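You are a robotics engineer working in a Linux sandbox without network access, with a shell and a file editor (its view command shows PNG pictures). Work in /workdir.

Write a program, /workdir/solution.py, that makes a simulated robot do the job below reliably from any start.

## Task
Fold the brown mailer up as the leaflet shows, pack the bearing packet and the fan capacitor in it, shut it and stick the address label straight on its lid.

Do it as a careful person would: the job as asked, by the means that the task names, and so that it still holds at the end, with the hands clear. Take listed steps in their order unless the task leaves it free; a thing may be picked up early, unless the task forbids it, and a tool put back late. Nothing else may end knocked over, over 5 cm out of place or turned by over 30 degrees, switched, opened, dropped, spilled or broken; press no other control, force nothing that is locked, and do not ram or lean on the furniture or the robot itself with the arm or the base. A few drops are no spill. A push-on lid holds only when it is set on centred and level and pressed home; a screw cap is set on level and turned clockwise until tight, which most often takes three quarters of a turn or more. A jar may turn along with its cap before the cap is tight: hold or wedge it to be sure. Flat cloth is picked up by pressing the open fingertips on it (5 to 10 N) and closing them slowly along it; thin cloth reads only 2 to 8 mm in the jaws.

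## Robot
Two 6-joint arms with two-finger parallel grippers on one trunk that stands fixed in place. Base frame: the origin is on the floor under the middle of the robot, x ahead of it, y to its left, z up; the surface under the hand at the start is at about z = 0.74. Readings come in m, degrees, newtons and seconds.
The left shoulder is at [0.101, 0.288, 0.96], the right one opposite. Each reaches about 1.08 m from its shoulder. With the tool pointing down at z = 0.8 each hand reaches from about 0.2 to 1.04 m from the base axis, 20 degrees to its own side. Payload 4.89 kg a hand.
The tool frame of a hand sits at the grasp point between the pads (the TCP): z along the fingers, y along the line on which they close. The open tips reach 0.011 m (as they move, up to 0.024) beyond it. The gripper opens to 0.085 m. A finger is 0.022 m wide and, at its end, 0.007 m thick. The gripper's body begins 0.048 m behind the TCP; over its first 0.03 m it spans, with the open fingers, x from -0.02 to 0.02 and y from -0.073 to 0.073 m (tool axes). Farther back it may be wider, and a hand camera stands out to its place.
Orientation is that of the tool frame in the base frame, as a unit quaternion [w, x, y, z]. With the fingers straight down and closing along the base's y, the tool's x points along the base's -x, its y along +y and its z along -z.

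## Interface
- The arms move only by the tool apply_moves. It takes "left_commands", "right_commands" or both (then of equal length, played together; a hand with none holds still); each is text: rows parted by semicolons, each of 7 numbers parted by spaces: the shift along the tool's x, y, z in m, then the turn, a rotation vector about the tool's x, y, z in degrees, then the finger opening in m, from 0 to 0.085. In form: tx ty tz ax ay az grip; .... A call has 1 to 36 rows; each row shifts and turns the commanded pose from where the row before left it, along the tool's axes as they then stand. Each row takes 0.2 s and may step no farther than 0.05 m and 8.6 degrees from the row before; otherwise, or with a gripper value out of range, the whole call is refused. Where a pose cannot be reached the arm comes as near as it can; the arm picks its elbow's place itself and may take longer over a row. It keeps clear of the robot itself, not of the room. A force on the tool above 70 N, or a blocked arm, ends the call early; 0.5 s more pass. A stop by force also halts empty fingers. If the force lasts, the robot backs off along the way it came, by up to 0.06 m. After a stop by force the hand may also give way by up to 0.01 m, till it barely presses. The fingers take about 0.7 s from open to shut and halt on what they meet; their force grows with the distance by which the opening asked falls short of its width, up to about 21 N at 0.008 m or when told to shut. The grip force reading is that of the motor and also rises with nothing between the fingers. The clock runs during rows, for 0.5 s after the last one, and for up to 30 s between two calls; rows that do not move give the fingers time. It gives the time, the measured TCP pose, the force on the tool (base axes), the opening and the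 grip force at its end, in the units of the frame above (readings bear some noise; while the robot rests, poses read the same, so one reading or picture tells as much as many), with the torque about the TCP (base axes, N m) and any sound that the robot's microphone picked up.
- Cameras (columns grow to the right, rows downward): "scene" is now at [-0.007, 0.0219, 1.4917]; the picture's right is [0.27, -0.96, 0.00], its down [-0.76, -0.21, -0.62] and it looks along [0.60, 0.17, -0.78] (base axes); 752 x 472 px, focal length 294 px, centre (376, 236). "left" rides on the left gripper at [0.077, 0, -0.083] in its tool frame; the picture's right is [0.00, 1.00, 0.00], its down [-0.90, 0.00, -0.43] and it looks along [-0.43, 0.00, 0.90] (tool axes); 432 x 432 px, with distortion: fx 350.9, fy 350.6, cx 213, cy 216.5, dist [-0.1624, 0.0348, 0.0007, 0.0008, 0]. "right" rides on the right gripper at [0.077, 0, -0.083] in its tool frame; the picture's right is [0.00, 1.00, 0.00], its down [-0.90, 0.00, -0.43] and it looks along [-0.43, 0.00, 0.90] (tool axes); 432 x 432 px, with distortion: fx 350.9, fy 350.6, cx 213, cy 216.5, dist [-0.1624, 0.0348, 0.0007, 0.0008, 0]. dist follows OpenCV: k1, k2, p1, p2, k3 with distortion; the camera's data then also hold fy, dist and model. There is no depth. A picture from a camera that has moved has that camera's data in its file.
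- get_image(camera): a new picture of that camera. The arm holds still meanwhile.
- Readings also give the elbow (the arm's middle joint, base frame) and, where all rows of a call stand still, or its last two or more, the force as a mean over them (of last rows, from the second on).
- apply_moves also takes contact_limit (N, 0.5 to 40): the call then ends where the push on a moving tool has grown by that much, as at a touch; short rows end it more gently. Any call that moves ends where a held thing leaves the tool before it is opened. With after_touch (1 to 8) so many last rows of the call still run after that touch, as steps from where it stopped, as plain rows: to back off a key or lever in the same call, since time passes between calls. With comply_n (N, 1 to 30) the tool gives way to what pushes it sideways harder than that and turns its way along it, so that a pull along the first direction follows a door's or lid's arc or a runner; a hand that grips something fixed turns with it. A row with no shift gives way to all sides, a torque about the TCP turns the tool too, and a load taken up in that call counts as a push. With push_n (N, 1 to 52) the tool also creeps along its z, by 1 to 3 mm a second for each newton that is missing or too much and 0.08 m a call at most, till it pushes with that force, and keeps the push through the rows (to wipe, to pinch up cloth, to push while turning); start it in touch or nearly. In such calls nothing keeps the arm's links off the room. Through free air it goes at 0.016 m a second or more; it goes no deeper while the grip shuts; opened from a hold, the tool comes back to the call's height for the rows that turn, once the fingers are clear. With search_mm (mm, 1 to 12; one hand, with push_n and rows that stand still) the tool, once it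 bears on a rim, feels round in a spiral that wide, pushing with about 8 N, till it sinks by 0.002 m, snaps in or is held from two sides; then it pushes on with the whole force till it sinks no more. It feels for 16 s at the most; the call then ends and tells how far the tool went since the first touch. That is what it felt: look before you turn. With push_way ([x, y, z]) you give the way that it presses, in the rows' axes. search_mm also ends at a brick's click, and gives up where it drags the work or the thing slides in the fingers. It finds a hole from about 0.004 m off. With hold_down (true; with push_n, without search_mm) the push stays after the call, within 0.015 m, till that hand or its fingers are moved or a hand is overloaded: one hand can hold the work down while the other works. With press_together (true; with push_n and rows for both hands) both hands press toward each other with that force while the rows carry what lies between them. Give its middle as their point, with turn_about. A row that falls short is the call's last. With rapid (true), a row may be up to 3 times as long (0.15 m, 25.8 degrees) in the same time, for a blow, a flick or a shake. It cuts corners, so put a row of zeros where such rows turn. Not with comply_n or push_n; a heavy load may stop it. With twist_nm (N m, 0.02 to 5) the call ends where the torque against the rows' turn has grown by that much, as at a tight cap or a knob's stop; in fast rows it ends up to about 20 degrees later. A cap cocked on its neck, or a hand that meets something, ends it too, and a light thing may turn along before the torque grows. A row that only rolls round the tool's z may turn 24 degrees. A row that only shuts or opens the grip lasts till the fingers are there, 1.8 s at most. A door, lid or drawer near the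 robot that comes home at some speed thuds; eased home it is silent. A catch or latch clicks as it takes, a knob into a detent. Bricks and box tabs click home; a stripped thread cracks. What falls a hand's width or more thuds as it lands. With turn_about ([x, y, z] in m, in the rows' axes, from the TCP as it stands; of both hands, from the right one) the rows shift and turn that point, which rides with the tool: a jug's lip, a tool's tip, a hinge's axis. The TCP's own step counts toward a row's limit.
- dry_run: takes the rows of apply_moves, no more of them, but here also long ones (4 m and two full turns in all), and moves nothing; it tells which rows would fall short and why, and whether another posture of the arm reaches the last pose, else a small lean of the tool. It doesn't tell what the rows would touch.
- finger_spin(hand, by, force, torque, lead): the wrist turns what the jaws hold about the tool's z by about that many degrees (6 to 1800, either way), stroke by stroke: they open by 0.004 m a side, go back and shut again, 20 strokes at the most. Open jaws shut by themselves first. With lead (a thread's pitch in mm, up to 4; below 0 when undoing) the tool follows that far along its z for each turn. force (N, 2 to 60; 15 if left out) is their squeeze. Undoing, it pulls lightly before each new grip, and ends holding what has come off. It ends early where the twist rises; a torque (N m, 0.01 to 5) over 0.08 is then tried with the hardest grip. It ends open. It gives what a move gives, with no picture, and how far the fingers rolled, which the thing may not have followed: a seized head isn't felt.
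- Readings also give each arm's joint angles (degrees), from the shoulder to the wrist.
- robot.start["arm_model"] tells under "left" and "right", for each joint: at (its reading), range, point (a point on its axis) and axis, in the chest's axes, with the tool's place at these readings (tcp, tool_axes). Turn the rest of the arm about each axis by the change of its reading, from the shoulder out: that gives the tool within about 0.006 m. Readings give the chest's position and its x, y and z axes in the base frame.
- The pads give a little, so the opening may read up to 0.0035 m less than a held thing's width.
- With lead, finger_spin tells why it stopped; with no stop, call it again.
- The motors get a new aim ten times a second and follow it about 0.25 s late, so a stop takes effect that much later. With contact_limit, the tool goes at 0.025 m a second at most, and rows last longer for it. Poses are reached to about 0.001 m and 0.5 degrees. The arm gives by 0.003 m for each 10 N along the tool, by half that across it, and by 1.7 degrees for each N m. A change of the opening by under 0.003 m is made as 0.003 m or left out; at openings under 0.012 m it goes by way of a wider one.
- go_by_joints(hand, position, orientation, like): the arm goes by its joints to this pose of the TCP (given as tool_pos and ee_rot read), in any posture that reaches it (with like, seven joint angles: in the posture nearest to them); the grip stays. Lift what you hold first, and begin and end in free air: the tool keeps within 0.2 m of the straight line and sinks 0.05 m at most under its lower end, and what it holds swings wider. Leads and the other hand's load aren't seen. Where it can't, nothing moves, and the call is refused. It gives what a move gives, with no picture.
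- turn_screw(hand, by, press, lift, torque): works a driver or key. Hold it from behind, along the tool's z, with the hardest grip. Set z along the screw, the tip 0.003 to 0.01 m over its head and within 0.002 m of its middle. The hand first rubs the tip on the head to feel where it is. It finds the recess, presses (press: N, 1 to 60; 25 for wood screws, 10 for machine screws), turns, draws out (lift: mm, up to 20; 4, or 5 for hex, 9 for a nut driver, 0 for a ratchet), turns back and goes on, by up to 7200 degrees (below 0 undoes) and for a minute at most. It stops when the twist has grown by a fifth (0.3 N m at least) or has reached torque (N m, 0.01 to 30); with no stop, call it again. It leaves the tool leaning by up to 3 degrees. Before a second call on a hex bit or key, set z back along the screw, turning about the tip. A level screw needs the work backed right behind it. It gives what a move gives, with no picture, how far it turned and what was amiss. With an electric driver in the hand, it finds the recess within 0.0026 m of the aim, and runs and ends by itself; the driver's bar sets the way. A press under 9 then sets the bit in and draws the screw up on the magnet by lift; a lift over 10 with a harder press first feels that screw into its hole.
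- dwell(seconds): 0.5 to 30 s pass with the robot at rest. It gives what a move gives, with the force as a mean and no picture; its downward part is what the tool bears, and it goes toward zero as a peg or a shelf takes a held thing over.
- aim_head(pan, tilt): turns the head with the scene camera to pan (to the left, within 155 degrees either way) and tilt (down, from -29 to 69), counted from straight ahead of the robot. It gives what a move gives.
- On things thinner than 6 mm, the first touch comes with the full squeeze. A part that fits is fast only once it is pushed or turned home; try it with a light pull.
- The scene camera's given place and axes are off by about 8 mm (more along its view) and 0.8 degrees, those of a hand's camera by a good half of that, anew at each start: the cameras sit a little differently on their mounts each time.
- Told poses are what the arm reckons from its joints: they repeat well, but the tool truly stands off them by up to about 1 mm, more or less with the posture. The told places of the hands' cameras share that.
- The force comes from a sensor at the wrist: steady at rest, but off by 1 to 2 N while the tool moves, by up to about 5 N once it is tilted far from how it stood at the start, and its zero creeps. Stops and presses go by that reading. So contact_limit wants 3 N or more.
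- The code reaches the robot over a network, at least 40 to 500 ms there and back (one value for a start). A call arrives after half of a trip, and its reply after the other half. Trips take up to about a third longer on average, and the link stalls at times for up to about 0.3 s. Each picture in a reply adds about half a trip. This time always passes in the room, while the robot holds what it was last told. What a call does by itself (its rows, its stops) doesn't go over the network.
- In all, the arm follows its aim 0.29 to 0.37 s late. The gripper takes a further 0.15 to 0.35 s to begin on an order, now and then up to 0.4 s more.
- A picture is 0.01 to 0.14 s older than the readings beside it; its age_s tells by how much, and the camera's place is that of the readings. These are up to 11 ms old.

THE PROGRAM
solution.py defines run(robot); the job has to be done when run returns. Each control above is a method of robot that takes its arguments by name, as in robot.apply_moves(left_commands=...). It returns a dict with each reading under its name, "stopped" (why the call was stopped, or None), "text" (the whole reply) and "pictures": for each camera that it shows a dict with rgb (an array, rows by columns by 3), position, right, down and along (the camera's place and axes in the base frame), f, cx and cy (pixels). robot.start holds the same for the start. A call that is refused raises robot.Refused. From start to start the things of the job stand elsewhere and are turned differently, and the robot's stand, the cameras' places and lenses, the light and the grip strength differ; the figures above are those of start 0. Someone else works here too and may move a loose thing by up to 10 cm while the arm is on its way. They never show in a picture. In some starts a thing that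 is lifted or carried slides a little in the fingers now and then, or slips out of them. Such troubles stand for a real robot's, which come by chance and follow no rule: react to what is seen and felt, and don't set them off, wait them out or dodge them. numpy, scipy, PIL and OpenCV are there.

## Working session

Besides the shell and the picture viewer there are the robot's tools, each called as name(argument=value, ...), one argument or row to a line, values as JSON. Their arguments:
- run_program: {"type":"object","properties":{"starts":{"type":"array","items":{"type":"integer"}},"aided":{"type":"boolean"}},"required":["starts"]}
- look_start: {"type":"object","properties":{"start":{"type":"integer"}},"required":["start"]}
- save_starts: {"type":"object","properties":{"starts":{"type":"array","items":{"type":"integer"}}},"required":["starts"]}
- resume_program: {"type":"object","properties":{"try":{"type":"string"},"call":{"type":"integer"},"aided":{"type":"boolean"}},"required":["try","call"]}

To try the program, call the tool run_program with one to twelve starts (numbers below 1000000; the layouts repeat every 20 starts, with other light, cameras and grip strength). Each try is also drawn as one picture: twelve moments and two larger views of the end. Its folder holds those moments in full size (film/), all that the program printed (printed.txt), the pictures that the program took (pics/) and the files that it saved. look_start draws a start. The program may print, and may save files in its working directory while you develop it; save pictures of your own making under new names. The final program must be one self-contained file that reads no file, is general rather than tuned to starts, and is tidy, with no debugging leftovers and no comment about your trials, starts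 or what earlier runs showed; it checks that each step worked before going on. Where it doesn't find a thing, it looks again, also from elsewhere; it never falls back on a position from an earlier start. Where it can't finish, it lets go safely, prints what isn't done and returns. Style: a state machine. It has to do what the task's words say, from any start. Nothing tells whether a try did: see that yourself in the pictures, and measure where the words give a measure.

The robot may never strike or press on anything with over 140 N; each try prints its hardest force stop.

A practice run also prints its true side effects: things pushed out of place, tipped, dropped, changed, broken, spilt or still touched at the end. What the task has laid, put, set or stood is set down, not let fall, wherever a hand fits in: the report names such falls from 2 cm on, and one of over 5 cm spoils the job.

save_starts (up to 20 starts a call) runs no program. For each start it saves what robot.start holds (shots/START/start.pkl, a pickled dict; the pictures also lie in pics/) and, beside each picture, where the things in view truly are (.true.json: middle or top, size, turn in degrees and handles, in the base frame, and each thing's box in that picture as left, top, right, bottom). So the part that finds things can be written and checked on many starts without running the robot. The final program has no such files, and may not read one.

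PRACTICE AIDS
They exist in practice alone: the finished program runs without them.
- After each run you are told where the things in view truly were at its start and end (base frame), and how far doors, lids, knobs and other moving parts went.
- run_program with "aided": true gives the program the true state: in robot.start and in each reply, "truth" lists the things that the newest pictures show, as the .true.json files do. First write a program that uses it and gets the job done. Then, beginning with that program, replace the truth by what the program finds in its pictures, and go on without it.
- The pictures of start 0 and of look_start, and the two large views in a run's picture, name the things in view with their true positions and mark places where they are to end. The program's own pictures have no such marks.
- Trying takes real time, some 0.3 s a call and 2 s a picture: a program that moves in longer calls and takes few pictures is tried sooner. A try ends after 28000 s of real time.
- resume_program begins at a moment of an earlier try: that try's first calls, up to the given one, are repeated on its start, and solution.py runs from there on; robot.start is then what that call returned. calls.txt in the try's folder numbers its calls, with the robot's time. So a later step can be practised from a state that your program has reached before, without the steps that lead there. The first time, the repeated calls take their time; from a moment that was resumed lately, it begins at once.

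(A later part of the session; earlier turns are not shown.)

run_program(
  starts=[4],
  aided=true,
)

```text
start 4: the program ran to its end; ended at 720 s after 304 calls; force stops 0; side effects: none; picture: runs/043_start4/film.png
truly, at the start (base frame, m): brown mailer middle [0.741, 0.093, 0.741], turned -165.0 degrees; bearing packet middle [0.665, 0.408, 0.749], turned -1.0 degrees; brown mailer inside top [0.742, 0.089, 0.743], turned -165.0 degrees; fan capacitor middle [0.781, 0.328, 0.749], turned 121.0 degrees; address label middle [0.806, -0.261, 0.81], turned -127.0 degrees; brown mailer right lid wing middle [0.683, -0.115, 0.741], turned to 0.0 degrees (shut 90.0, open 0.0); brown mailer right back ear middle [0.647, -0.028, 0.741], turned to 0.0 degrees (shut 90.0, open 0.0); brown mailer right inner wall middle [0.548, 0.041, 0.741], turned to -0.0 degrees (shut 90.0, open 0.0); brown mailer right wall top middle [0.581, 0.05, 0.741], turned to 0.0 degrees (shut 90.0, open 0.0); brown mailer lid middle [0.789, -0.085, 0.741], turned to -0.0 degrees (shut 90.0, open 0.0); brown mailer right outer wall middle [0.615, 0.059, 0.741], turned to -0.0 degrees (shut 90.0, open 0.0); brown mailer tuck flap middle [0.812, -0.17, 0.741], turned to -0.0 degrees (shut 90.0, open 0.0); brown mailer back wall middle [0.765, 0.003, 0.741], turned to -0.0 degrees (shut 90.0, open 0.0); label feeder middle [0.85, -0.294, 0.792], turned -127.0 degrees; brown mailer right front ear middle [0.598, 0.149, 0.741], turned to -0.0 degrees (shut 90.0, open 0.0); brown mailer left lid wing middle [0.896, -0.057, 0.741], turned to 0.0 degrees (shut 90.0, open 0.0)
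truly, at the end (base frame, m): brown mailer middle [0.637, 0.016, 0.741], turned -90.0 degrees; bearing packet middle [0.668, 0.037, 0.752], turned 1.0 degrees; brown mailer inside top [0.641, 0.016, 0.743], turned -90.0 degrees; fan capacitor middle [0.611, -0.007, 0.752], turned 90.0 degrees; address label middle [0.806, -0.261, 0.81], turned -127.0 degrees
truly, parts that move: brown mailer right lid wing turns from 90 (shut) to 0 (open) degrees: 0 at the start, 0 to 0 on the way, 0 at the end; brown mailer right back ear turns from 90 (shut) to 0 (open) degrees: 0 at the start, -30.4 to 143.8 on the way, 89.5 at the end; brown mailer right inner wall turns from 90 (shut) to 0 (open) degrees: -0 at the start, -0 to 109.4 on the way, 96 at the end; brown mailer right wall top turns from 90 (shut) to 0 (open) degrees: 0 at the start, 0 to 99.7 on the way, 83.3 at the end; brown mailer lid turns from 90 (shut) to 0 (open) degrees: -0 at the start, -1 to 6.5 on the way, -1 at the end; brown mailer right outer wall turns from 90 (shut) to 0 (open) degrees: -0 at the start, -0.2 to 90.4 on the way, 89.6 at the end; brown mailer tuck flap turns from 90 (shut) to 0 (open) degrees: -0 at the start, -0.1 to -0 on the way, -0.1 at the end; brown mailer back wall turns from 90 (shut) to 0 (open) degrees: -0 at the start, -0.5 to 148.8 on the way, 89.2 at the end
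pack: the fan capacitor is not where it was
pack: the fan capacitor is not where it was
pack: the fan capacitor is not where it was
pack: the fan capacitor is not where it was
pack: the fan capacitor is not where it was
Gave up at 'pack'. Not done: packing the fan capacitor, shutting, labelling.
```

```bash
cd /workdir; dev/s | head -70
```

```text
== 043_start4
STATE survey call 0
   SEEN agree=0.92 depth=187.0 y=94 yaw=-74.4 err -1.2,0.6,0.6 
   SEEN find_label address label 807.0,-261.3,-36.4 err 1.0,-0.3,0.6
STATE bring_to_edge call 17
   SEEN agree=0.93 depth=187.1 y=94 yaw=-74.4 err -1.2,0.7,0.6 
   SEEN agree=0.57 depth=187.2 y=94 yaw=-74.2 err -1.0,1.0,0.8 
STATE bring_to_edge call 33
   SEEN agree=0.95 depth=122.0 y=19 yaw=-2.3 err 0.1,-0.0,0.7 
   SEEN agree=0.71 depth=122.3 y=19 yaw=-2.2 err 0.5,0.1,0.8 
   SEEN agree=0.80 depth=21.7 y=18 yaw=0.7 err -1.2,-0.8,0.7 
STATE fold_back_wall call 53
   SEEN agree=0.63 depth=19.1 y=17 yaw=0.8 err -0.8,-0.2,0.8 eLB=0/-14 eRB=0/-14
STATE fold_front_wall call 78
   SEEN agree=0.57 depth=21.0 y=16 yaw=1.5 err 0.2,-0.5,0.5 eLF=0/-14 eLB=0/-14 eRF=0/-14 eRB=0/-14
STATE fold_ears call 94
   SEEN agree=0.65 depth=21.5 y=17 yaw=1.4 err -0.3,-0.3,0.4 B=87/84 lid=-4/1 eRF=0/-14 eRB=0/-14
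STATE fold_ears call 115
   SEEN agree=0.73 depth=22.3 y=17 yaw=1.4 err -0.5,-0.5,0.4 lid=-2/1
STATE fold_side_wall call 136
#151 [388] fold_side_wall:1221 l:0.1,95.5,18.4 w=9.5 r:2.8,-30.6,4.9 HEARD click, click | B=88 F=88 Lt=80 Li=101
   SEEN agree=0.73 depth=23.1 y=16 yaw=1.4 err 0.3,-1.0,0.4 Lt=85/80 Li=95/99
STATE fold_side_wall call 157
#173 [446] fold_side_wall:1221 l:6.9,39.4,3.6 r:0.4,-94.7,14.2 w=10.1 HEARD click, click | Ri=97 Rt=83
   SEEN agree=0.73 depth=25.4 y=16 yaw=1.6 err 0.5,-0.4,0.6 B=92/89 lid=-2/1 Lt=85/80 Li=95/99
STATE move_box call 179
   SEEN agree=0.71 depth=25.6 y=18 yaw=1.3 err 0.7,1.6,0.3 F=84/89 B=92/89 lid=-3/1 Lo=93/90 Lt=84/80 Li=95/99
   SEEN agree=0.79 depth=83.7 y=16 yaw=0.6 err -0.1,0.2,0.6 lid=-2/1 Lt=84/81 Li=95/98
STATE pack call 192
   SEEN look_closely bearing packet 662.8,406.9,-1.1 err -2.2,-1.1,-0.1
   SEEN pick bearing packet 663.0,405.6,-1.4 
   SEEN agree=0.73 depth=84.9 y=16 yaw=0.6 err 1.1,0.0,0.6 F=85/89 B=94/89 lid=-5/1 Lo=93/90 Li=95/98
#213 [530] set_down:1355 l:28.7,21.2,10.8 w=52.2 STOP stopped in row 33 (left hand): the force on the tool changed by as muc | packet@668,37,12,1,0
STATE pack call 215
   SEEN look_closely bearing packet 666.8,36.5,0.6 err -1.2,-0.5,-0.4
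   SEEN agree=0.79 depth=83.8 y=16 yaw=0.6 err -0.0,-0.4,0.6 lid=-4/-1 Li=95/98
STATE pack call 223
   SEEN look_closely fan capacitor 782.6,329.1,120.7 err 1.6,1.1,-0.3
   SEEN pick fan capacitor 782.1,327.2,121.6 
   SEEN agree=0.72 depth=83.6 y=15 yaw=0.3 err -0.2,-0.6,0.3 F=86/89 lid=-4/-1 Lo=92/90 Li=95/98
#244 [595] set_down:1355 l:-25.1,-22.1,11.3 w=56.0 STOP stopped in row 32 (left hand): the force on the tool changed by as muc | capacitor@611,-7,13,9
STATE pack call 246
   SEEN look_closely fan capacitor 632.2,-4.5,100.3 err 21.2,2.5,10.3
TROUBLE pack the fan capacitor is not where it was
   SEEN agree=0.80 depth=83.8 y=16 yaw=0.6 err -0.0,-0.4,0.6 Li=95/98
STATE pack call 257
   SEEN look_closely fan capacitor 632.2,-4.5,100.3 err 21.2,2.5,10.3
TROUBLE pack the fan capacitor is not where it was
   SEEN agree=0.79 depth=83.8 y=16 yaw=0.7 err -0.1,-0.3,0.7 lid=-4/-1 Li=95/98
STATE pack call 268
   SEEN look_closely fan capacitor 633.3,-6.5,100.3 err 22.3,0.5,10.3
TROUBLE pack the fan capacitor is not where it was
   SEEN agree=0.78 depth=83.8 y=16 yaw=0.7 err -0.0,-0.4,0.7 Li=95/98
STATE pack call 279
   SEEN look_closely fan capacitor 633.3,-6.5,100.3 err 22.3,0.5,10.3
TROUBLE pack the fan capacitor is not where it was
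   SEEN agree=0.79 depth=83.8 y=16 yaw=0.6 err -0.0,-0.3,0.6 Li=95/98
STATE pack call 290
   SEEN look_closely fan capacitor 632.2,-5.5,100.3 err 21.2,1.5,10.3
TROUBLE pack the fan capacitor is not where it was
   SEEN agree=0.78 depth=83.8 y=15 yaw=0.7 err 0.0,-0.6,0.7 lid=-4/-1 Li=95/98
END pack {'survey': 1, 'bring_to_edge': 2, 'inspect': 8, 'fold_back_wall': 1, 'fold_front_wall': 1, 'fold_ears': 2, 'fold_side_wall': 2, 'move_box': 1
```

```bash
cd /workdir; wc -l dev/src/*.py; cat dev/src/e_job.py
```

```text
  185 dev/src/a_geometry.py
  228 dev/src/b_vision.py
  168 dev/src/c_arms.py
  161 dev/src/d_plan.py
  776 dev/src/e_job.py
 1518 total


# ---------------------------------------------------------------- the job

BASE = Frame()
HAND_CAMERA_ERROR = (4, 4, 5, 0.5, 0.5, 0.5, 0.5)
SCENE_CAMERA_ERROR = (8, 8, 12, 0.8, 0.8, 0.8, 0.5)
PLACE_SPREAD = {"x": 20, "y": 20, "yaw": 10}
GRIP_HEIGHT, CARRY_HEIGHT = 8.0, 110.0
LABEL_HEIGHT, LABEL_PLACE = 70.0, -21.0
EARS = [(name, side) for side in SIDES for name in ("front ear", "back ear")]


def lid_point(slope, out, v=0.0, below=0.0):
    """A point `out` from the lid's hinge and `below` its plane, with the lid at a slope over the opening."""
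    return LID_HINGE + vec(-out * cos(slope) - below * sin(slope), v, out * sin(slope) - below * cos(slope))


class Job:
    """A state machine. Each state is a method that returns the name of the next."""

    MOST_STEPS, MOST_TROUBLES = 70, 5

    def __init__(self, robot):
        self.arms = Arms(robot)
        self.mounts = {camera: np.zeros(7) for camera in ("scene", "left", "right")}
        chest = 1000 * np.array(robot.start["chest position"])
        self.shoulders = {side: chest + 1000 * np.array(robot.start["arm_model"][HAND[side]]["point"][0])
                          for side in SIDES}
        self.state = "survey"
        self.visits, self.troubles = Counter(), Counter()
        self.table = None
        self.site = None
        self.mailer = None
        self.goods = {}
        self.locked = set()
        self.packed = set()
        self.label = None
        self.stationed = False
        self.labelled = False

    def run(self):
        while self.state != "done":
            self.visits[self.state] += 1
            if self.visits.total() > self.MOST_STEPS or self.troubles[self.state] >= self.MOST_TROUBLES:
                print(f"Gave up at '{self.state}'. Not done: {', '.join(self.left_to_do())}.")
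                break
            try:
                self.state = getattr(self, self.state)()
            except Trouble as trouble:
                print(f"{self.state}: {trouble}")
                self.troubles[self.state] += 1
                self.let_go()
                self.state = "inspect" if self.label else "survey"
        self.let_go()

    def left_to_do(self):
        parts = {"folding": len(self.locked) == 2, **{f"packing the {name}": name in self.packed for name in GOODS},
                 "shutting": self.is_shut(), "labelling": self.labelled}
        return [part for part, done in parts.items() if not done]

    def let_go(self):
        """Frees both hands and takes them out of the way."""
        for action in (self.loosen, self.stand_aside):
            try:
                action()
            except Trouble as trouble:
                print(f"letting go: {trouble}")

    def loosen(self):
        for side in SIDES:
            self.arms.resume_from_reading(side)
        self.arms.move({side: [Pose(grip=min(self.arms.width(side) + 14, OPEN), rows=4)] for side in SIDES})
        self.arms.rise(SIDES, 30)

    # ------------------------------------------------------------ looking

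    @property
    def frame(self):
        return Frame.of(self.mailer)

    @property
    def depth(self):
        """How far the middle of the mailer's bottom lies behind the table's edge."""
        return self.table.place_of(self.mailer)[0]

    def angle(self, hinge):
        return self.mailer.get(hinge, 0.0)

    def is_shut(self):
        return bool(self.mailer) and self.angle("tuck") > 45 and self.angle("back") + self.angle("lid") > 176

    def look(self, *cameras):
        return [View(self.arms.call("get_image", camera=camera)["pictures"][camera], self.mounts[camera])
                for camera in cameras]

    def go_over(self, poses, slack=150):
        """Takes hands to poses by a way that leads over everything on the table."""
        ways = {}
        for side, pose in poses.items():
            here = self.arms.point(side)
            height = TABLE + (275 if self.mailer and self.angle("back") > 10 and not self.is_shut() else 170)
            ways[side] = [Pose(vec(*here[:2], max(here[2], height)))] if here[2] < height - 5 else []
            ways[side] += [pose._replace(point=vec(*pose.point[:2], max(pose.point[2], height))), pose._replace(rows=2)]
        self.arms.travel(ways, slack=slack)

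    def stand_aside(self, sides=SIDES):
        self.go_over({side: tip(BASE, (480, side * 520, 290), lean(), OPEN) for side in sides})

    def descend(self, poses):
        """Lowers open hands round something, and stops short if a fingertip comes down on it."""
        for side in poses:
            self.arms.resume_from_reading(side)
        self.arms.move({side: [pose] for side, pose in poses.items()}, step=4, contact_limit=8)

    def view_mailer(self):
        """Pictures of the mailer from the front and from both sides."""
        self.go_over({side: gaze(self.frame, vec(15, 0, 50), 430, -side * 90, 38) for side in SIDES})
        return self.look("scene", "left", "right")

    def find_mailer(self, views):
        """Brings the mailer's place and angles up to date, also if it has been moved."""
        spreads = {**PLACE_SPREAD, **{hinge: 6 for hinge in MAILER.panels if self.angle(hinge) > 1}}
        if "back" in spreads:
            spreads.update(lid=10, tuck=6)
        state = fit(MAILER, views, self.mailer, spreads)
        if agreement(MAILER, views, state) < 0.55:
            guess = search(MAILER, views, self.mailer, grid(140, 140, 10), np.arange(-45, 46, 5), 9)
            state = max(state, fit(MAILER, views, guess, spreads), key=lambda each: agreement(MAILER, views, each))
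        if agreement(MAILER, views, state) < 0.35:
            raise Trouble("the mailer is not to be seen as expected")
        self.mailer = state

    def confirm_mailer(self):
        """A last look from where the hands are, before they go down to the mailer."""
        before = self.frame
        self.find_mailer(self.look("scene", "left", "right"))
        if np.abs(before.place_of(self.mailer)).max() > 12:
            raise Trouble("the mailer has been moved")

    def check_fold(self, angles):
        """Looks whether hinges have come to the expected angles, or only part of the way."""
        views = self.view_mailer()
        spreads = {**PLACE_SPREAD, **dict.fromkeys(angles, 10)}
        states = [fit(MAILER, views, {**self.mailer, **{hinge: self.angle(hinge) + share * (angle - self.angle(hinge))
                                                        for hinge, angle in angles.items()}}, spreads, (14, 10, 6, 4, 3))
                  for share in (1, 0.75, 0.5, 0)]
        scores = [agreement(MAILER, views, state) for state in states]
        self.mailer = states[np.argmax(scores + vec(0.02, 0, 0, 0))]
        self.find_mailer(views)
        return self.next_step()

    def find_good(self, name):
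        """Spots a good on the table; if the head's camera does not show it, the hands' cameras look too."""
        shape = GOODS[name].shape
        state = spot(shape, self.look("scene"), self.table)
        for side, across in itertools.product(SIDES, (150, 450)):
            if state is None:
                self.stand_aside([-side])
                self.go_over({side: gaze(self.table, vec(200, side * across, 0), 520, 0, 15)})
                state = spot(shape, self.look(HAND[side], "scene"), self.table)
        if state is None:
            raise Trouble(f"the {name} is not to be seen")
        self.goods[name] = state

    def find_label(self):
        """Looks for the label where it was last seen, and else on all that stands on the table."""
        if self.label and self.look_for_label(self.label):
            return
        if not any(map(self.look_for_label, self.survey_site().islands())):
            raise Trouble("the label is not to be seen")

    def look_for_label(self, near):
        """Tells whether the label lies near a place. Its u points away from its free end, which faces the robot."""
        side = self.nearest_hand(near)
        self.go_over({side: gaze(Frame(near["x"], near["y"]), LABEL_HEIGHT * UP, 330, 0, 25)})
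        views = self.look(HAND[side])
        state = search(LABEL, views, {**near, "z": LABEL_HEIGHT}, grid(120, 120, 5), np.arange(0, 180, 6), 4)
        state = fit(LABEL, views, state, PLACE_SPREAD)
        if agreement(LABEL, views, state, 2) < 0.5:
            return False
        self.label = {**state, "yaw": wrap(state["yaw"], 180)}
        return True

    def survey_site(self):
        self.stand_aside()
        views = self.look("scene", "left", "right")
        self.find_mailer(views[:1])
        for name in GOODS.keys() - self.packed:
            state = spot(GOODS[name].shape, views, self.table)
            if state:
                self.goods[name] = fit(GOODS[name].shape, views, state, PLACE_SPREAD, (4, 3, 3))
            else:
                self.find_good(name)
        return Site(self.table, views, self.mailer, {name: self.goods[name] for name in GOODS.keys() - self.packed})

    # ------------------------------------------------------------ states: finding the way

    def survey(self):
        """Finds the blank, sets the cameras right by it, and finds the table's edge."""
        self.stand_aside()
        if self.visits["survey"] > 1:
            self.arms.call("aim_head", pan=20 * (-1) ** self.visits["survey"], tilt=50)
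        views = self.look("scene")
        state = search(MAILER, views, BASE.state(650), grid(300, 450, 25), np.arange(0, 360, 10), 18)
        state = search(MAILER, views, state, grid(24, 24, 6), np.arange(-9, 10, 3), 7)
        middle = Frame(*Frame.of(state).point(BALANCE * ALONG)[:2])
        for outward, distance, yaw, tilt in ((170, 380, 60, 5), (130, 330, 0, 15), (0, 480, -75, 25)):
            self.go_over({side: gaze(middle, vec(-30, side * outward, 0), distance, side * yaw, tilt) for side in SIDES})
            views += self.look("left", "right")
        errors = []
        for camera, mount in self.mounts.items():
            mount[:] = 0
            errors.append((mount, SCENE_CAMERA_ERROR if camera == "scene" else HAND_CAMERA_ERROR))
        state = fit(MAILER, views, state, PLACE_SPREAD, (30, 20, 12, 8, 5, 4, 3, 3), errors)
        if agreement(MAILER, views, state) < 0.55:
            raise Trouble("the blank is not to be seen")
        edge = search(TABLE_EDGE, views[:1], middle.state(-170), grid(200, 0, 4), np.arange(-20, 21), 8)
        edge = fit(TABLE_EDGE, views, edge, {"x": 20, "yaw": 5})
        if agreement(TABLE_EDGE, views, edge) < 0.3:
            raise Trouble("the table's edge is not to be seen")
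        self.mailer = state
        self.table = Frame.of(edge)
        self.find_label()
        return "bring_to_edge"

    def inspect(self):
        try:
            self.find_mailer(self.view_mailer())
        except Trouble:
            self.stand_aside()
            views = self.look("scene")
            self.mailer = search(MAILER, views, self.mailer, grid(300, 400, 16), np.arange(-60, 61, 10), 12)
            self.find_mailer(views)
            self.find_mailer(self.view_mailer())
        return self.next_step()

    def next_step(self):
        """The first step of the job that is not yet done."""
        if len(self.locked) < 2:
            at_edge = abs(self.depth - OVERHANG_DEPTH) < 4 and abs(wrap(self.mailer["yaw"] - self.table.yaw)) < 1.2
            if self.angle("back") < 10 and not at_edge:
                return "bring_to_edge"
            if not self.locked:
                if self.angle("back") < 79:
                    return "fold_back_wall"
                if self.angle("front") < 79:
                    return "fold_front_wall"
                if min(map(self.angle, EARS)) < 65:
                    return "fold_ears"
            return "fold_side_wall"
        if self.slope > 70 and (self.depth < BOX_DEPTH - 15 or len(self.packed) == len(GOODS) and not self.stationed):
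            return "move_box"
        if len(self.packed) < len(GOODS):
            return "pack"
        if not self.is_shut():
            trapped = self.slope < 62 and min(self.angle(("wing", side)) for side in SIDES) > 75
            return "shut_lid" if trapped else "fold_wings"
        return "press_label" if self.labelled else "stick_label"

    # ------------------------------------------------------------ states: sliding the blank to the edge

    def bring_to_edge(self):
        """Slides the blank, a stroke at a time, till it juts over the edge with its lid away from it."""
        site = self.site = self.survey_site()
        u, v, yaw = self.table.place_of(self.mailer)
        pushable = abs(yaw) < 15 and CORNER[1] * abs(sin(yaw)) - 4 < u - OVERHANG_DEPTH < 115
        if pushable and folding_room(site, site.goods, vec(v))[0] > 0 and abs(self.mailer["y"] - 40) < 175:
            goal = np.linspace((u, v, yaw), (OVERHANG_DEPTH - PLAY, v, 0), 12)
            self.slide(PUSH, [self.table.state(*place) for place in goal])
            return "inspect"
        for count in range(len(site.goods), -1, -1):
            for staying in itertools.combinations(site.goods, count):
                strokes = plan_slide(site, self.mailer, staying, self.shoulders)
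                if strokes and count < len(site.goods):
                    self.park(min(site.goods.keys() - staying, key=lambda name: site.goods[name]["x"]), site, strokes)
                elif strokes:
                    self.slide(*strokes[0])
                if strokes:
                    return "bring_to_edge"
        raise Trouble("there is no room to turn the blank")

    def slide(self, cage, states):
        """Sets the fingertips into two corners of the blank and leads it through these states."""
        arms = self.arms
        axes = lean(yaw=0 if abs(cage.easy) < 90 else 180)

        def fingers(state, side, height, gap=0.0, rows=1):
            corner = cage.corners[side]
            return tip(Frame.of(state), corner + gap * np.sign(corner) + height * UP, axes, rows=rows)

        self.go_over({side: fingers(self.mailer, side, 50, 4) for side in SIDES}, slack=6)
        self.confirm_mailer()
        arms.travel({side: [fingers(self.mailer, side, 8, 4, 3)] for side in SIDES})
        free = {side: arms.force(side)[2] for side in SIDES}
        heights = dict.fromkeys(SIDES, 1.0)
        feeling = [side for side in SIDES if self.table.local(arms.point(side))[0] > 0]
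        for _ in range(5):
            arms.move({side: [fingers(self.mailer, side, heights[side], 4, 3)] for side in SIDES})
            feeling = [side for side in feeling if arms.force(side)[2] - free[side] < 1]
            if not feeling:
                break
            for side in feeling:
                heights[side] -= 0.7
        arms.move({side: [fingers(state, side, heights[side], rows=2) for state in states] for side in SIDES})
        self.mailer.update(states[-1])
< truncated lines 314-490 >
... 30:
                raise Trouble("the side wall jams")
        arms.move({side: [Pose(grip=30.0, rows=4)]})
        arms.rise(SIDES, 130)
        return self.check_fold({("outer", side): 90, ("top", side): 85, ("inner", side): 95})

    # ------------------------------------------------------------ states: packing

    def move_box(self):
        """Carries the open box by its side walls: first back from the edge, and once packed to its station."""
        arms = self.arms
        if len(self.packed) < len(GOODS):
            goal = self.table.state(BOX_DEPTH, self.table.place_of(self.mailer)[1])
        else:
            goal = plan_station(self.site, self.label, self.nearest_hand(self.label))

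        def on_wall(state, side, z, grip, rows=1):
            return tip(Frame.of(state), vec(-5, side * 95.3, z), lean(), grip, rows=rows)

        self.go_over({side: on_wall(self.mailer, side, 90, 34) for side in SIDES}, slack=6)
        self.confirm_mailer()
        self.descend({side: on_wall(self.mailer, side, 36, 34) for side in SIDES})
        arms.move({side: [on_wall(self.mailer, side, 36, 9, 5)._replace(grip=0.0)] for side in SIDES})
        if not all(6 < arms.width(side) < 13 for side in SIDES):
            raise Trouble("the side walls are not in the fingers")
        way = np.linspace(self.table.place_of(self.mailer), self.table.place_of(goal), 10)
        states = [(self.table.state(*place), 39) for place in way] + [(goal, 36)]
        arms.move({side: [on_wall(state, side, z, 9, 2)._replace(grip=0.0) for state, z in states] for side in SIDES})
        arms.move({side: [Pose(grip=34.0, rows=4)] for side in SIDES})
        self.mailer.update(goal)
        self.stationed = len(self.packed) == len(GOODS)
        arms.rise(SIDES, 80)
        return "inspect"

    def pack(self):
        """Puts the next good in the box."""
        name = next(name for name in GOODS if name not in self.packed)
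        self.stand_aside()
        self.find_good(name)
        side = self.nearest_hand(self.goods[name])
        self.look_closely(side, name)
        if self.in_box(name):
            self.packed.add(name)
            return "inspect"
        self.pick(side, name)
        try:
            self.stow(side, name)
        except Trouble:
            if self.holds(side, name):
                self.put_on_table(side, name, self.grip_frame(side, name))
            raise
        return "pack"

    def in_box(self, name):
        return bool(np.all(np.abs(self.frame.place_of(self.goods[name])[:2]) < (HALF_DEPTH - 8, HALF_WIDTH - 16)))

    def look_closely(self, side, name):
        """Brings a good's place up to date with a hand's camera."""
        shape = GOODS[name].shape
        state = self.goods[name]
        if self.in_box(name):
            pose = gaze(self.frame, self.frame.local(Frame.of(state).origin), 330, 0, 5)
        else:
            pose = gaze(Frame(state["x"], state["y"]), 10 * UP, 300, 0, 5)
        self.go_over({side: pose})
        views = self.look(HAND[side])
        state = search(shape, views, state, grid(28, 28, 4), np.arange(0, GOODS[name].period, 10), 4)
        state = fit(shape, views, state, PLACE_SPREAD)
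        if agreement(shape, views, state, 2.5) < 0.4:
            raise Trouble(f"the {name} is not where it was")
        self.goods[name] = state

    def grip_frame(self, side, name):
        """Axes under a good whose v lies along its length, turned as suits the hand."""
        state = self.goods[name]
        return Frame(state["x"], state["y"], wrap(state["yaw"] + 90 + side * 20, GOODS[name].period) - side * 20)

    @staticmethod
    def gripping(name, frame, place, spare=None, rows=1):
        """The pose of a hand round a good that stands at a place, opened by `spare` more than its length."""
        good = GOODS[name]
        pose = tip(frame, place + GRIP_HEIGHT * UP, lean(good.lean), good.length, rows=rows)
        return pose._replace(grip=None if spare is None else good.length + spare)

    def pick(self, side, name):
        """Grips a good across its length and lifts it a little."""
        arms, shape = self.arms, GOODS[name].shape

        def over(z, spare, rows=1):
            return self.gripping(name, self.grip_frame(side, name), z * UP, spare, rows)

        self.go_over({side: over(55, 24)}, slack=6)
        views = self.look(HAND[side])
        state = fit(shape, views, self.goods[name], PLACE_SPREAD, (20, 12, 8, 5))
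        if agreement(shape, views, state, 3) < 0.3:
            raise Trouble(f"the {name} is not where it was")
        self.goods[name] = state
        arms.travel({side: [over(26, 24, 2)]})
        self.descend({side: over(0, 24)})
        arms.move({side: [over(0, 8, 2), over(0, -9, 5)]})
        self.carry(side, name, [over(15, None, 3)])

    def holds(self, side, name):
        return abs(self.arms.width(side) - GOODS[name].length) < 5

    def carry(self, side, name, way):
        """Takes a good along a way, and checks at each bend that it is still in the fingers."""
        for pose in way:
            if self.holds(side, name):
                self.arms.travel({side: [pose]}, step=25)
        if not self.holds(side, name):
            raise Trouble(f"the {name} is not in the fingers")

    def carry_over(self, side, name, frame, place):
        """Carries a good to above a place, over the box's walls and round its upright lid."""
        goal = self.gripping(name, frame, vec(*place[:2], CARRY_HEIGHT), rows=2)
        start, end = (self.frame.local(point) for point in (self.arms.point(side), goal.point))
        bends = [start[:2]]
        if self.locked:
            outer, order = (start, 1) if abs(start[1]) + start[0] > abs(end[1]) + end[0] else (end, -1)
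            flank = np.copysign(max(abs(outer[1]), 270), outer[1])
            round_lid = [(outer[0], flank), (-30, flank)] if outer[0] > -30 else []
            bends += (round_lid + [(-30, 0)])[::order]
        way = [Pose(self.frame.point((*bend, end[2])), goal.axes if index else None) for index, bend in enumerate(bends)]
        self.carry(side, name, way + [goal])

    def set_down(self, side, name, frame, place):
        """Lowers a good onto a place and lets it go once it touches."""
        arms = self.arms
        self.carry(side, name, [self.gripping(name, frame, place + 28 * UP, rows=5)])
        touched = arms.touch(side, self.gripping(name, frame, place - 4 * UP))
        if touched and arms.point(side)[2] > self.gripping(name, frame, place).point[2] + 12:
            raise Trouble(f"the {name} came down on something")
        arms.move({side: [Pose(grip=GOODS[name].length + 9.0, rows=4)]})
        self.goods[name] = frame.state(*place[:2], 90)
        arms.rise([side], 110)

    def put_on_table(self, side, name, frame):
        self.carry_over(side, name, frame, np.zeros(3))
        self.set_down(side, name, frame, np.zeros(3))

    def stow(self, side, name):
        berth = vec(*GOODS[name].berth, CARD)
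        self.carry_over(side, name, self.frame, berth)
        self.confirm_mailer()
        self.carry(side, name, [self.gripping(name, self.frame, vec(*berth[:2], BOX_TOP + 10))])
        self.set_down(side, name, self.frame, berth)

    # ------------------------------------------------------------ states: shutting

    @property
    def slope(self):
        """The angle between the lid and the box's opening."""
        return 180 - self.angle("back") - self.angle("lid")

    def fold_wings(self):
        """Pinches both wings, folds them in and lowers the lid till the side walls trap them."""
        arms, start = self.arms, self.slope

        def on_wing(side, slope, angle, grip, out=80, rows=1):
            place = lid_point(slope, out, side * (WING_HINGE + 30 * cos(angle)), 30 * sin(angle))
            return tip(self.frame, place, lean_out(side, slope - 90, 0, angle - 90), max(grip, CARD), rows=rows)._replace(grip=grip)

        wings = {side: self.angle(("wing", side)) + 3 for side in SIDES}
        self.go_over({side: on_wing(side, start, wings[side], 30, 150) for side in SIDES}, slack=6)
        arms.travel({side: [on_wing(side, start, wings[side], 30)] for side in SIDES}, step=15)
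        arms.move({side: [on_wing(side, start, wings[side], 0, rows=6)] for side in SIDES})
        if not all(1.5 < arms.width(side) < 5 for side in SIDES):
            raise Trouble("the wings are not in the fingers")
        arms.move({side: [on_wing(side, max(start, 75), angle, 0) for angle in np.linspace(wings[side], 95, 19)]
                   for side in SIDES})
        arms.move({side: [on_wing(side, slope, 95 if slope > 45 else 91, 0) for slope in np.linspace(max(start, 75), 33, 13)]
                   for side in SIDES})
        arms.wait(6)
        arms.move({side: [on_wing(side, 33, 91, 14, out, 4) for out in (80, 135, 160)] for side in SIDES})
        arms.travel({side: [tip(self.frame, vec(-80, side * 170, 200), lean_out(side, -25, 15))] for side in SIDES})
        return self.check_fold({"lid": 37, ("wing", LEFT): 87, ("wing", RIGHT): 87})

    def shut_lid(self):
        """Bends the tuck flap, guides it in behind the front wall and presses the lid home."""
        self.bend_tuck(LEFT)
        self.press_lid(RIGHT)
        return self.check_fold({"lid": 179 - self.angle("back"), "tuck": 91})

    def bend_tuck(self, side):
        """Pushes the tuck flap's edge toward the lid's hinge, with the other hand behind the box."""
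        arms, frame = self.arms, self.frame
        backing = lean_out(-side, 25, 45)
        behind = vec(HALF_DEPTH + CARD / 2 + tip_radius(backing, ALONG), 0, 56)
        start, bent = self.slope, self.angle("tuck")

        def on_edge(slope, bend, gap=0.0):
            edge = lid_point(slope, LID + TUCK * cos(bend), below=TUCK * sin(bend))
            tilt = np.interp(bend, (0, 6, 22, 48, 75, 108), (0, 0, 8, 22, 36, 50))
            return tip(frame, edge, lean(slope + 7 - tilt), 40, at=(-PAD_HALF_WIDTH - gap, 0, -16))

        self.go_over({side: tip(frame, vec(-110, side * 60, 260), lean(10), 40),
                      -side: tip(frame, vec(60, -side * 170, 200), lean_out(-side, 10, 30))})
        arms.travel({side: [on_edge(start, bent, 40), on_edge(start, bent, 10)._replace(rows=3)],
                     -side: [tip(frame, vec(110, -side * 100, 130), backing), tip(frame, behind + 15 * ALONG, backing),
                             tip(frame, behind, backing, rows=4)]})
        free = arms.force(side)
        chord = frame.axes @ vec(-cos(start), 0, sin(start))
        for gap in np.arange(7.5, -12, -1.5):
            arms.move({side: [on_edge(start, bent, gap)]})
            if (arms.force(side) - free) @ chord > (5 if bent < 20 else 2):
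                break
        else:
            raise Trouble("the tuck flap's edge is not to be felt")
        path = ((48, 3), (42, 4), (37, 6), (39, 22), (41, 35), (42, 48), (42, 60), (42, 75), (41, 90), (40, 100), (39, 108))
        arms.move({side: [on_edge(slope, bend, gap * max(0, 1 - bend / 90) - 0.5) for slope, bend in path if bend > bent]},
                  step=5)
        arms.wait(3)

    def press_lid(self, side):
        """Presses the lid down while the other hand's finger, on the front wall, serves as a shoehorn."""
        arms, frame = self.arms, self.frame
        pressing = lean_out(side, 25, 15, -90)

        def shoehorn(tilt, u=-55.0, z=61.0, rows=1):
            return tip(frame, vec(u, 0, z), lean(tilt), 40, at=(-PAD_HALF_WIDTH, 0, 0), rows=rows)

        def on_lid(slope, gap=0.0):
            normal = vec(sin(slope), 0, cos(slope))
            return tip(frame, lid_point(slope, 80, side * 40, -CARD / 2 - gap - tip_radius(pressing, normal)), pressing)

        arms.move({-side: [shoehorn(-2, z=70, rows=4), shoehorn(-2, rows=4)]})
        arms.travel({side: [tip(frame, vec(110, side * 40, 130), lean_out(side, 25, 35, -20)), on_lid(50, 25), on_lid(45)]})
        for slope, tilt in ((35, -4), (28, -8), (20, -12), (12, -12)):
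            arms.move({side: [on_lid(slope)], -side: [shoehorn(tilt)]}, step=4)
            if np.linalg.norm(arms.force(side)) > 25:
                raise Trouble("the tuck flap jams")
        arms.move({-side: [shoehorn(-12, -68, 72, 4), tip(frame, vec(-110, -side * 60, 140), lean(-10), 40)]})
        arms.move({side: [on_lid(0)]}, step=3)
        arms.touch(side, on_lid(-8), 5)
        arms.wait(5)
        arms.move({side: [on_lid(8), on_lid(30)]}, step=5)

    # ------------------------------------------------------------ states: labelling

    def stick_label(self):
        """Peels the label off its feeder by its free end, lays it on the lid and presses it on."""
        self.find_label()
        side = self.nearest_hand(self.label)
        self.peel_label(side)
        self.lay_label(side)
        self.labelled = True
        return "press_label"

    def peel_label(self, side):
        arms, frame = self.arms, Frame.of(self.label)
        axes = lean_out(side, -60, 0, -90)

        def at(u, z, grip, rows=1):
            return tip(frame, vec(u, 0, z), axes, grip, rows=rows)

        self.go_over({side: at(-90, 130, 34)}, slack=6)
        arms.travel({side: [at(-62, 75, 34, 3), at(-29, 75, 34, 8)]})
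        arms.move({side: [at(-29, 75, grip, 2) for grip in (28, 22, 16, 10, 0, 0, 0)]})
        arms.move({side: [at(-29, 84, 0, 5), at(-35, 112, 0, 10), at(-60, 160, 0, 8)]})

    def lay_label(self, side):
        arms, frame = self.arms, self.frame
        axes, pressing = lean_out(side, -60, 0, -90), lean_out(-side, 15, 15, -90)

        def at(z, grip=0.0, back=0.0, rows=3):
            return tip(frame, vec(45 - np.sqrt(70 ** 2 - (z - BOX_TOP) ** 2) - back, LABEL_PLACE, z), axes, grip, rows=rows)

        def on_lid(u, z):
            return tip(frame, vec(u, LABEL_PLACE, z + tip_radius(pressing, UP)), pressing)

        self.go_over({side: at(125), -side: gaze(frame, vec(0, LABEL_PLACE, 90), 260, side * 90, 50)})
        self.look(HAND[-side], HAND[side], "scene")
        arms.travel({side: [at(z) for z in (110, 100, 90, 80, 75)]})
        arms.travel({-side: [tip(frame, vec(40, LABEL_PLACE - side * 20, 120), pressing), on_lid(25, BOX_TOP + 8)]})
        arms.touch(-side, on_lid(25, BOX_TOP - 8))
        arms.move({side: [at(78, 8, 0, 4), at(78, 8, 12, 4), at(78, 8, 30, 6), at(100, 8, 70, 6)]})
        arms.rise([-side], 30)
        self.stand_aside([side])

    def press_label(self):
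        """Dabs the label on along its length and checks how it lies."""
        arms, frame, axes = self.arms, self.frame, lean()
        self.go_over({LEFT: tip(frame, vec(30, LABEL_PLACE, 90), axes, 26)})
        for u in (30, 10, -10, -30):
            arms.travel({LEFT: [tip(frame, vec(u, LABEL_PLACE, BOX_TOP + 10), axes, 26, rows=3)]})
            arms.touch(LEFT, tip(frame, vec(u, LABEL_PLACE, BOX_TOP - 8), axes, 26), 5)
            arms.rise([LEFT], 12)
        self.find_mailer(self.view_mailer())
        return "done"


def run(robot):
    Job(robot).run()
```

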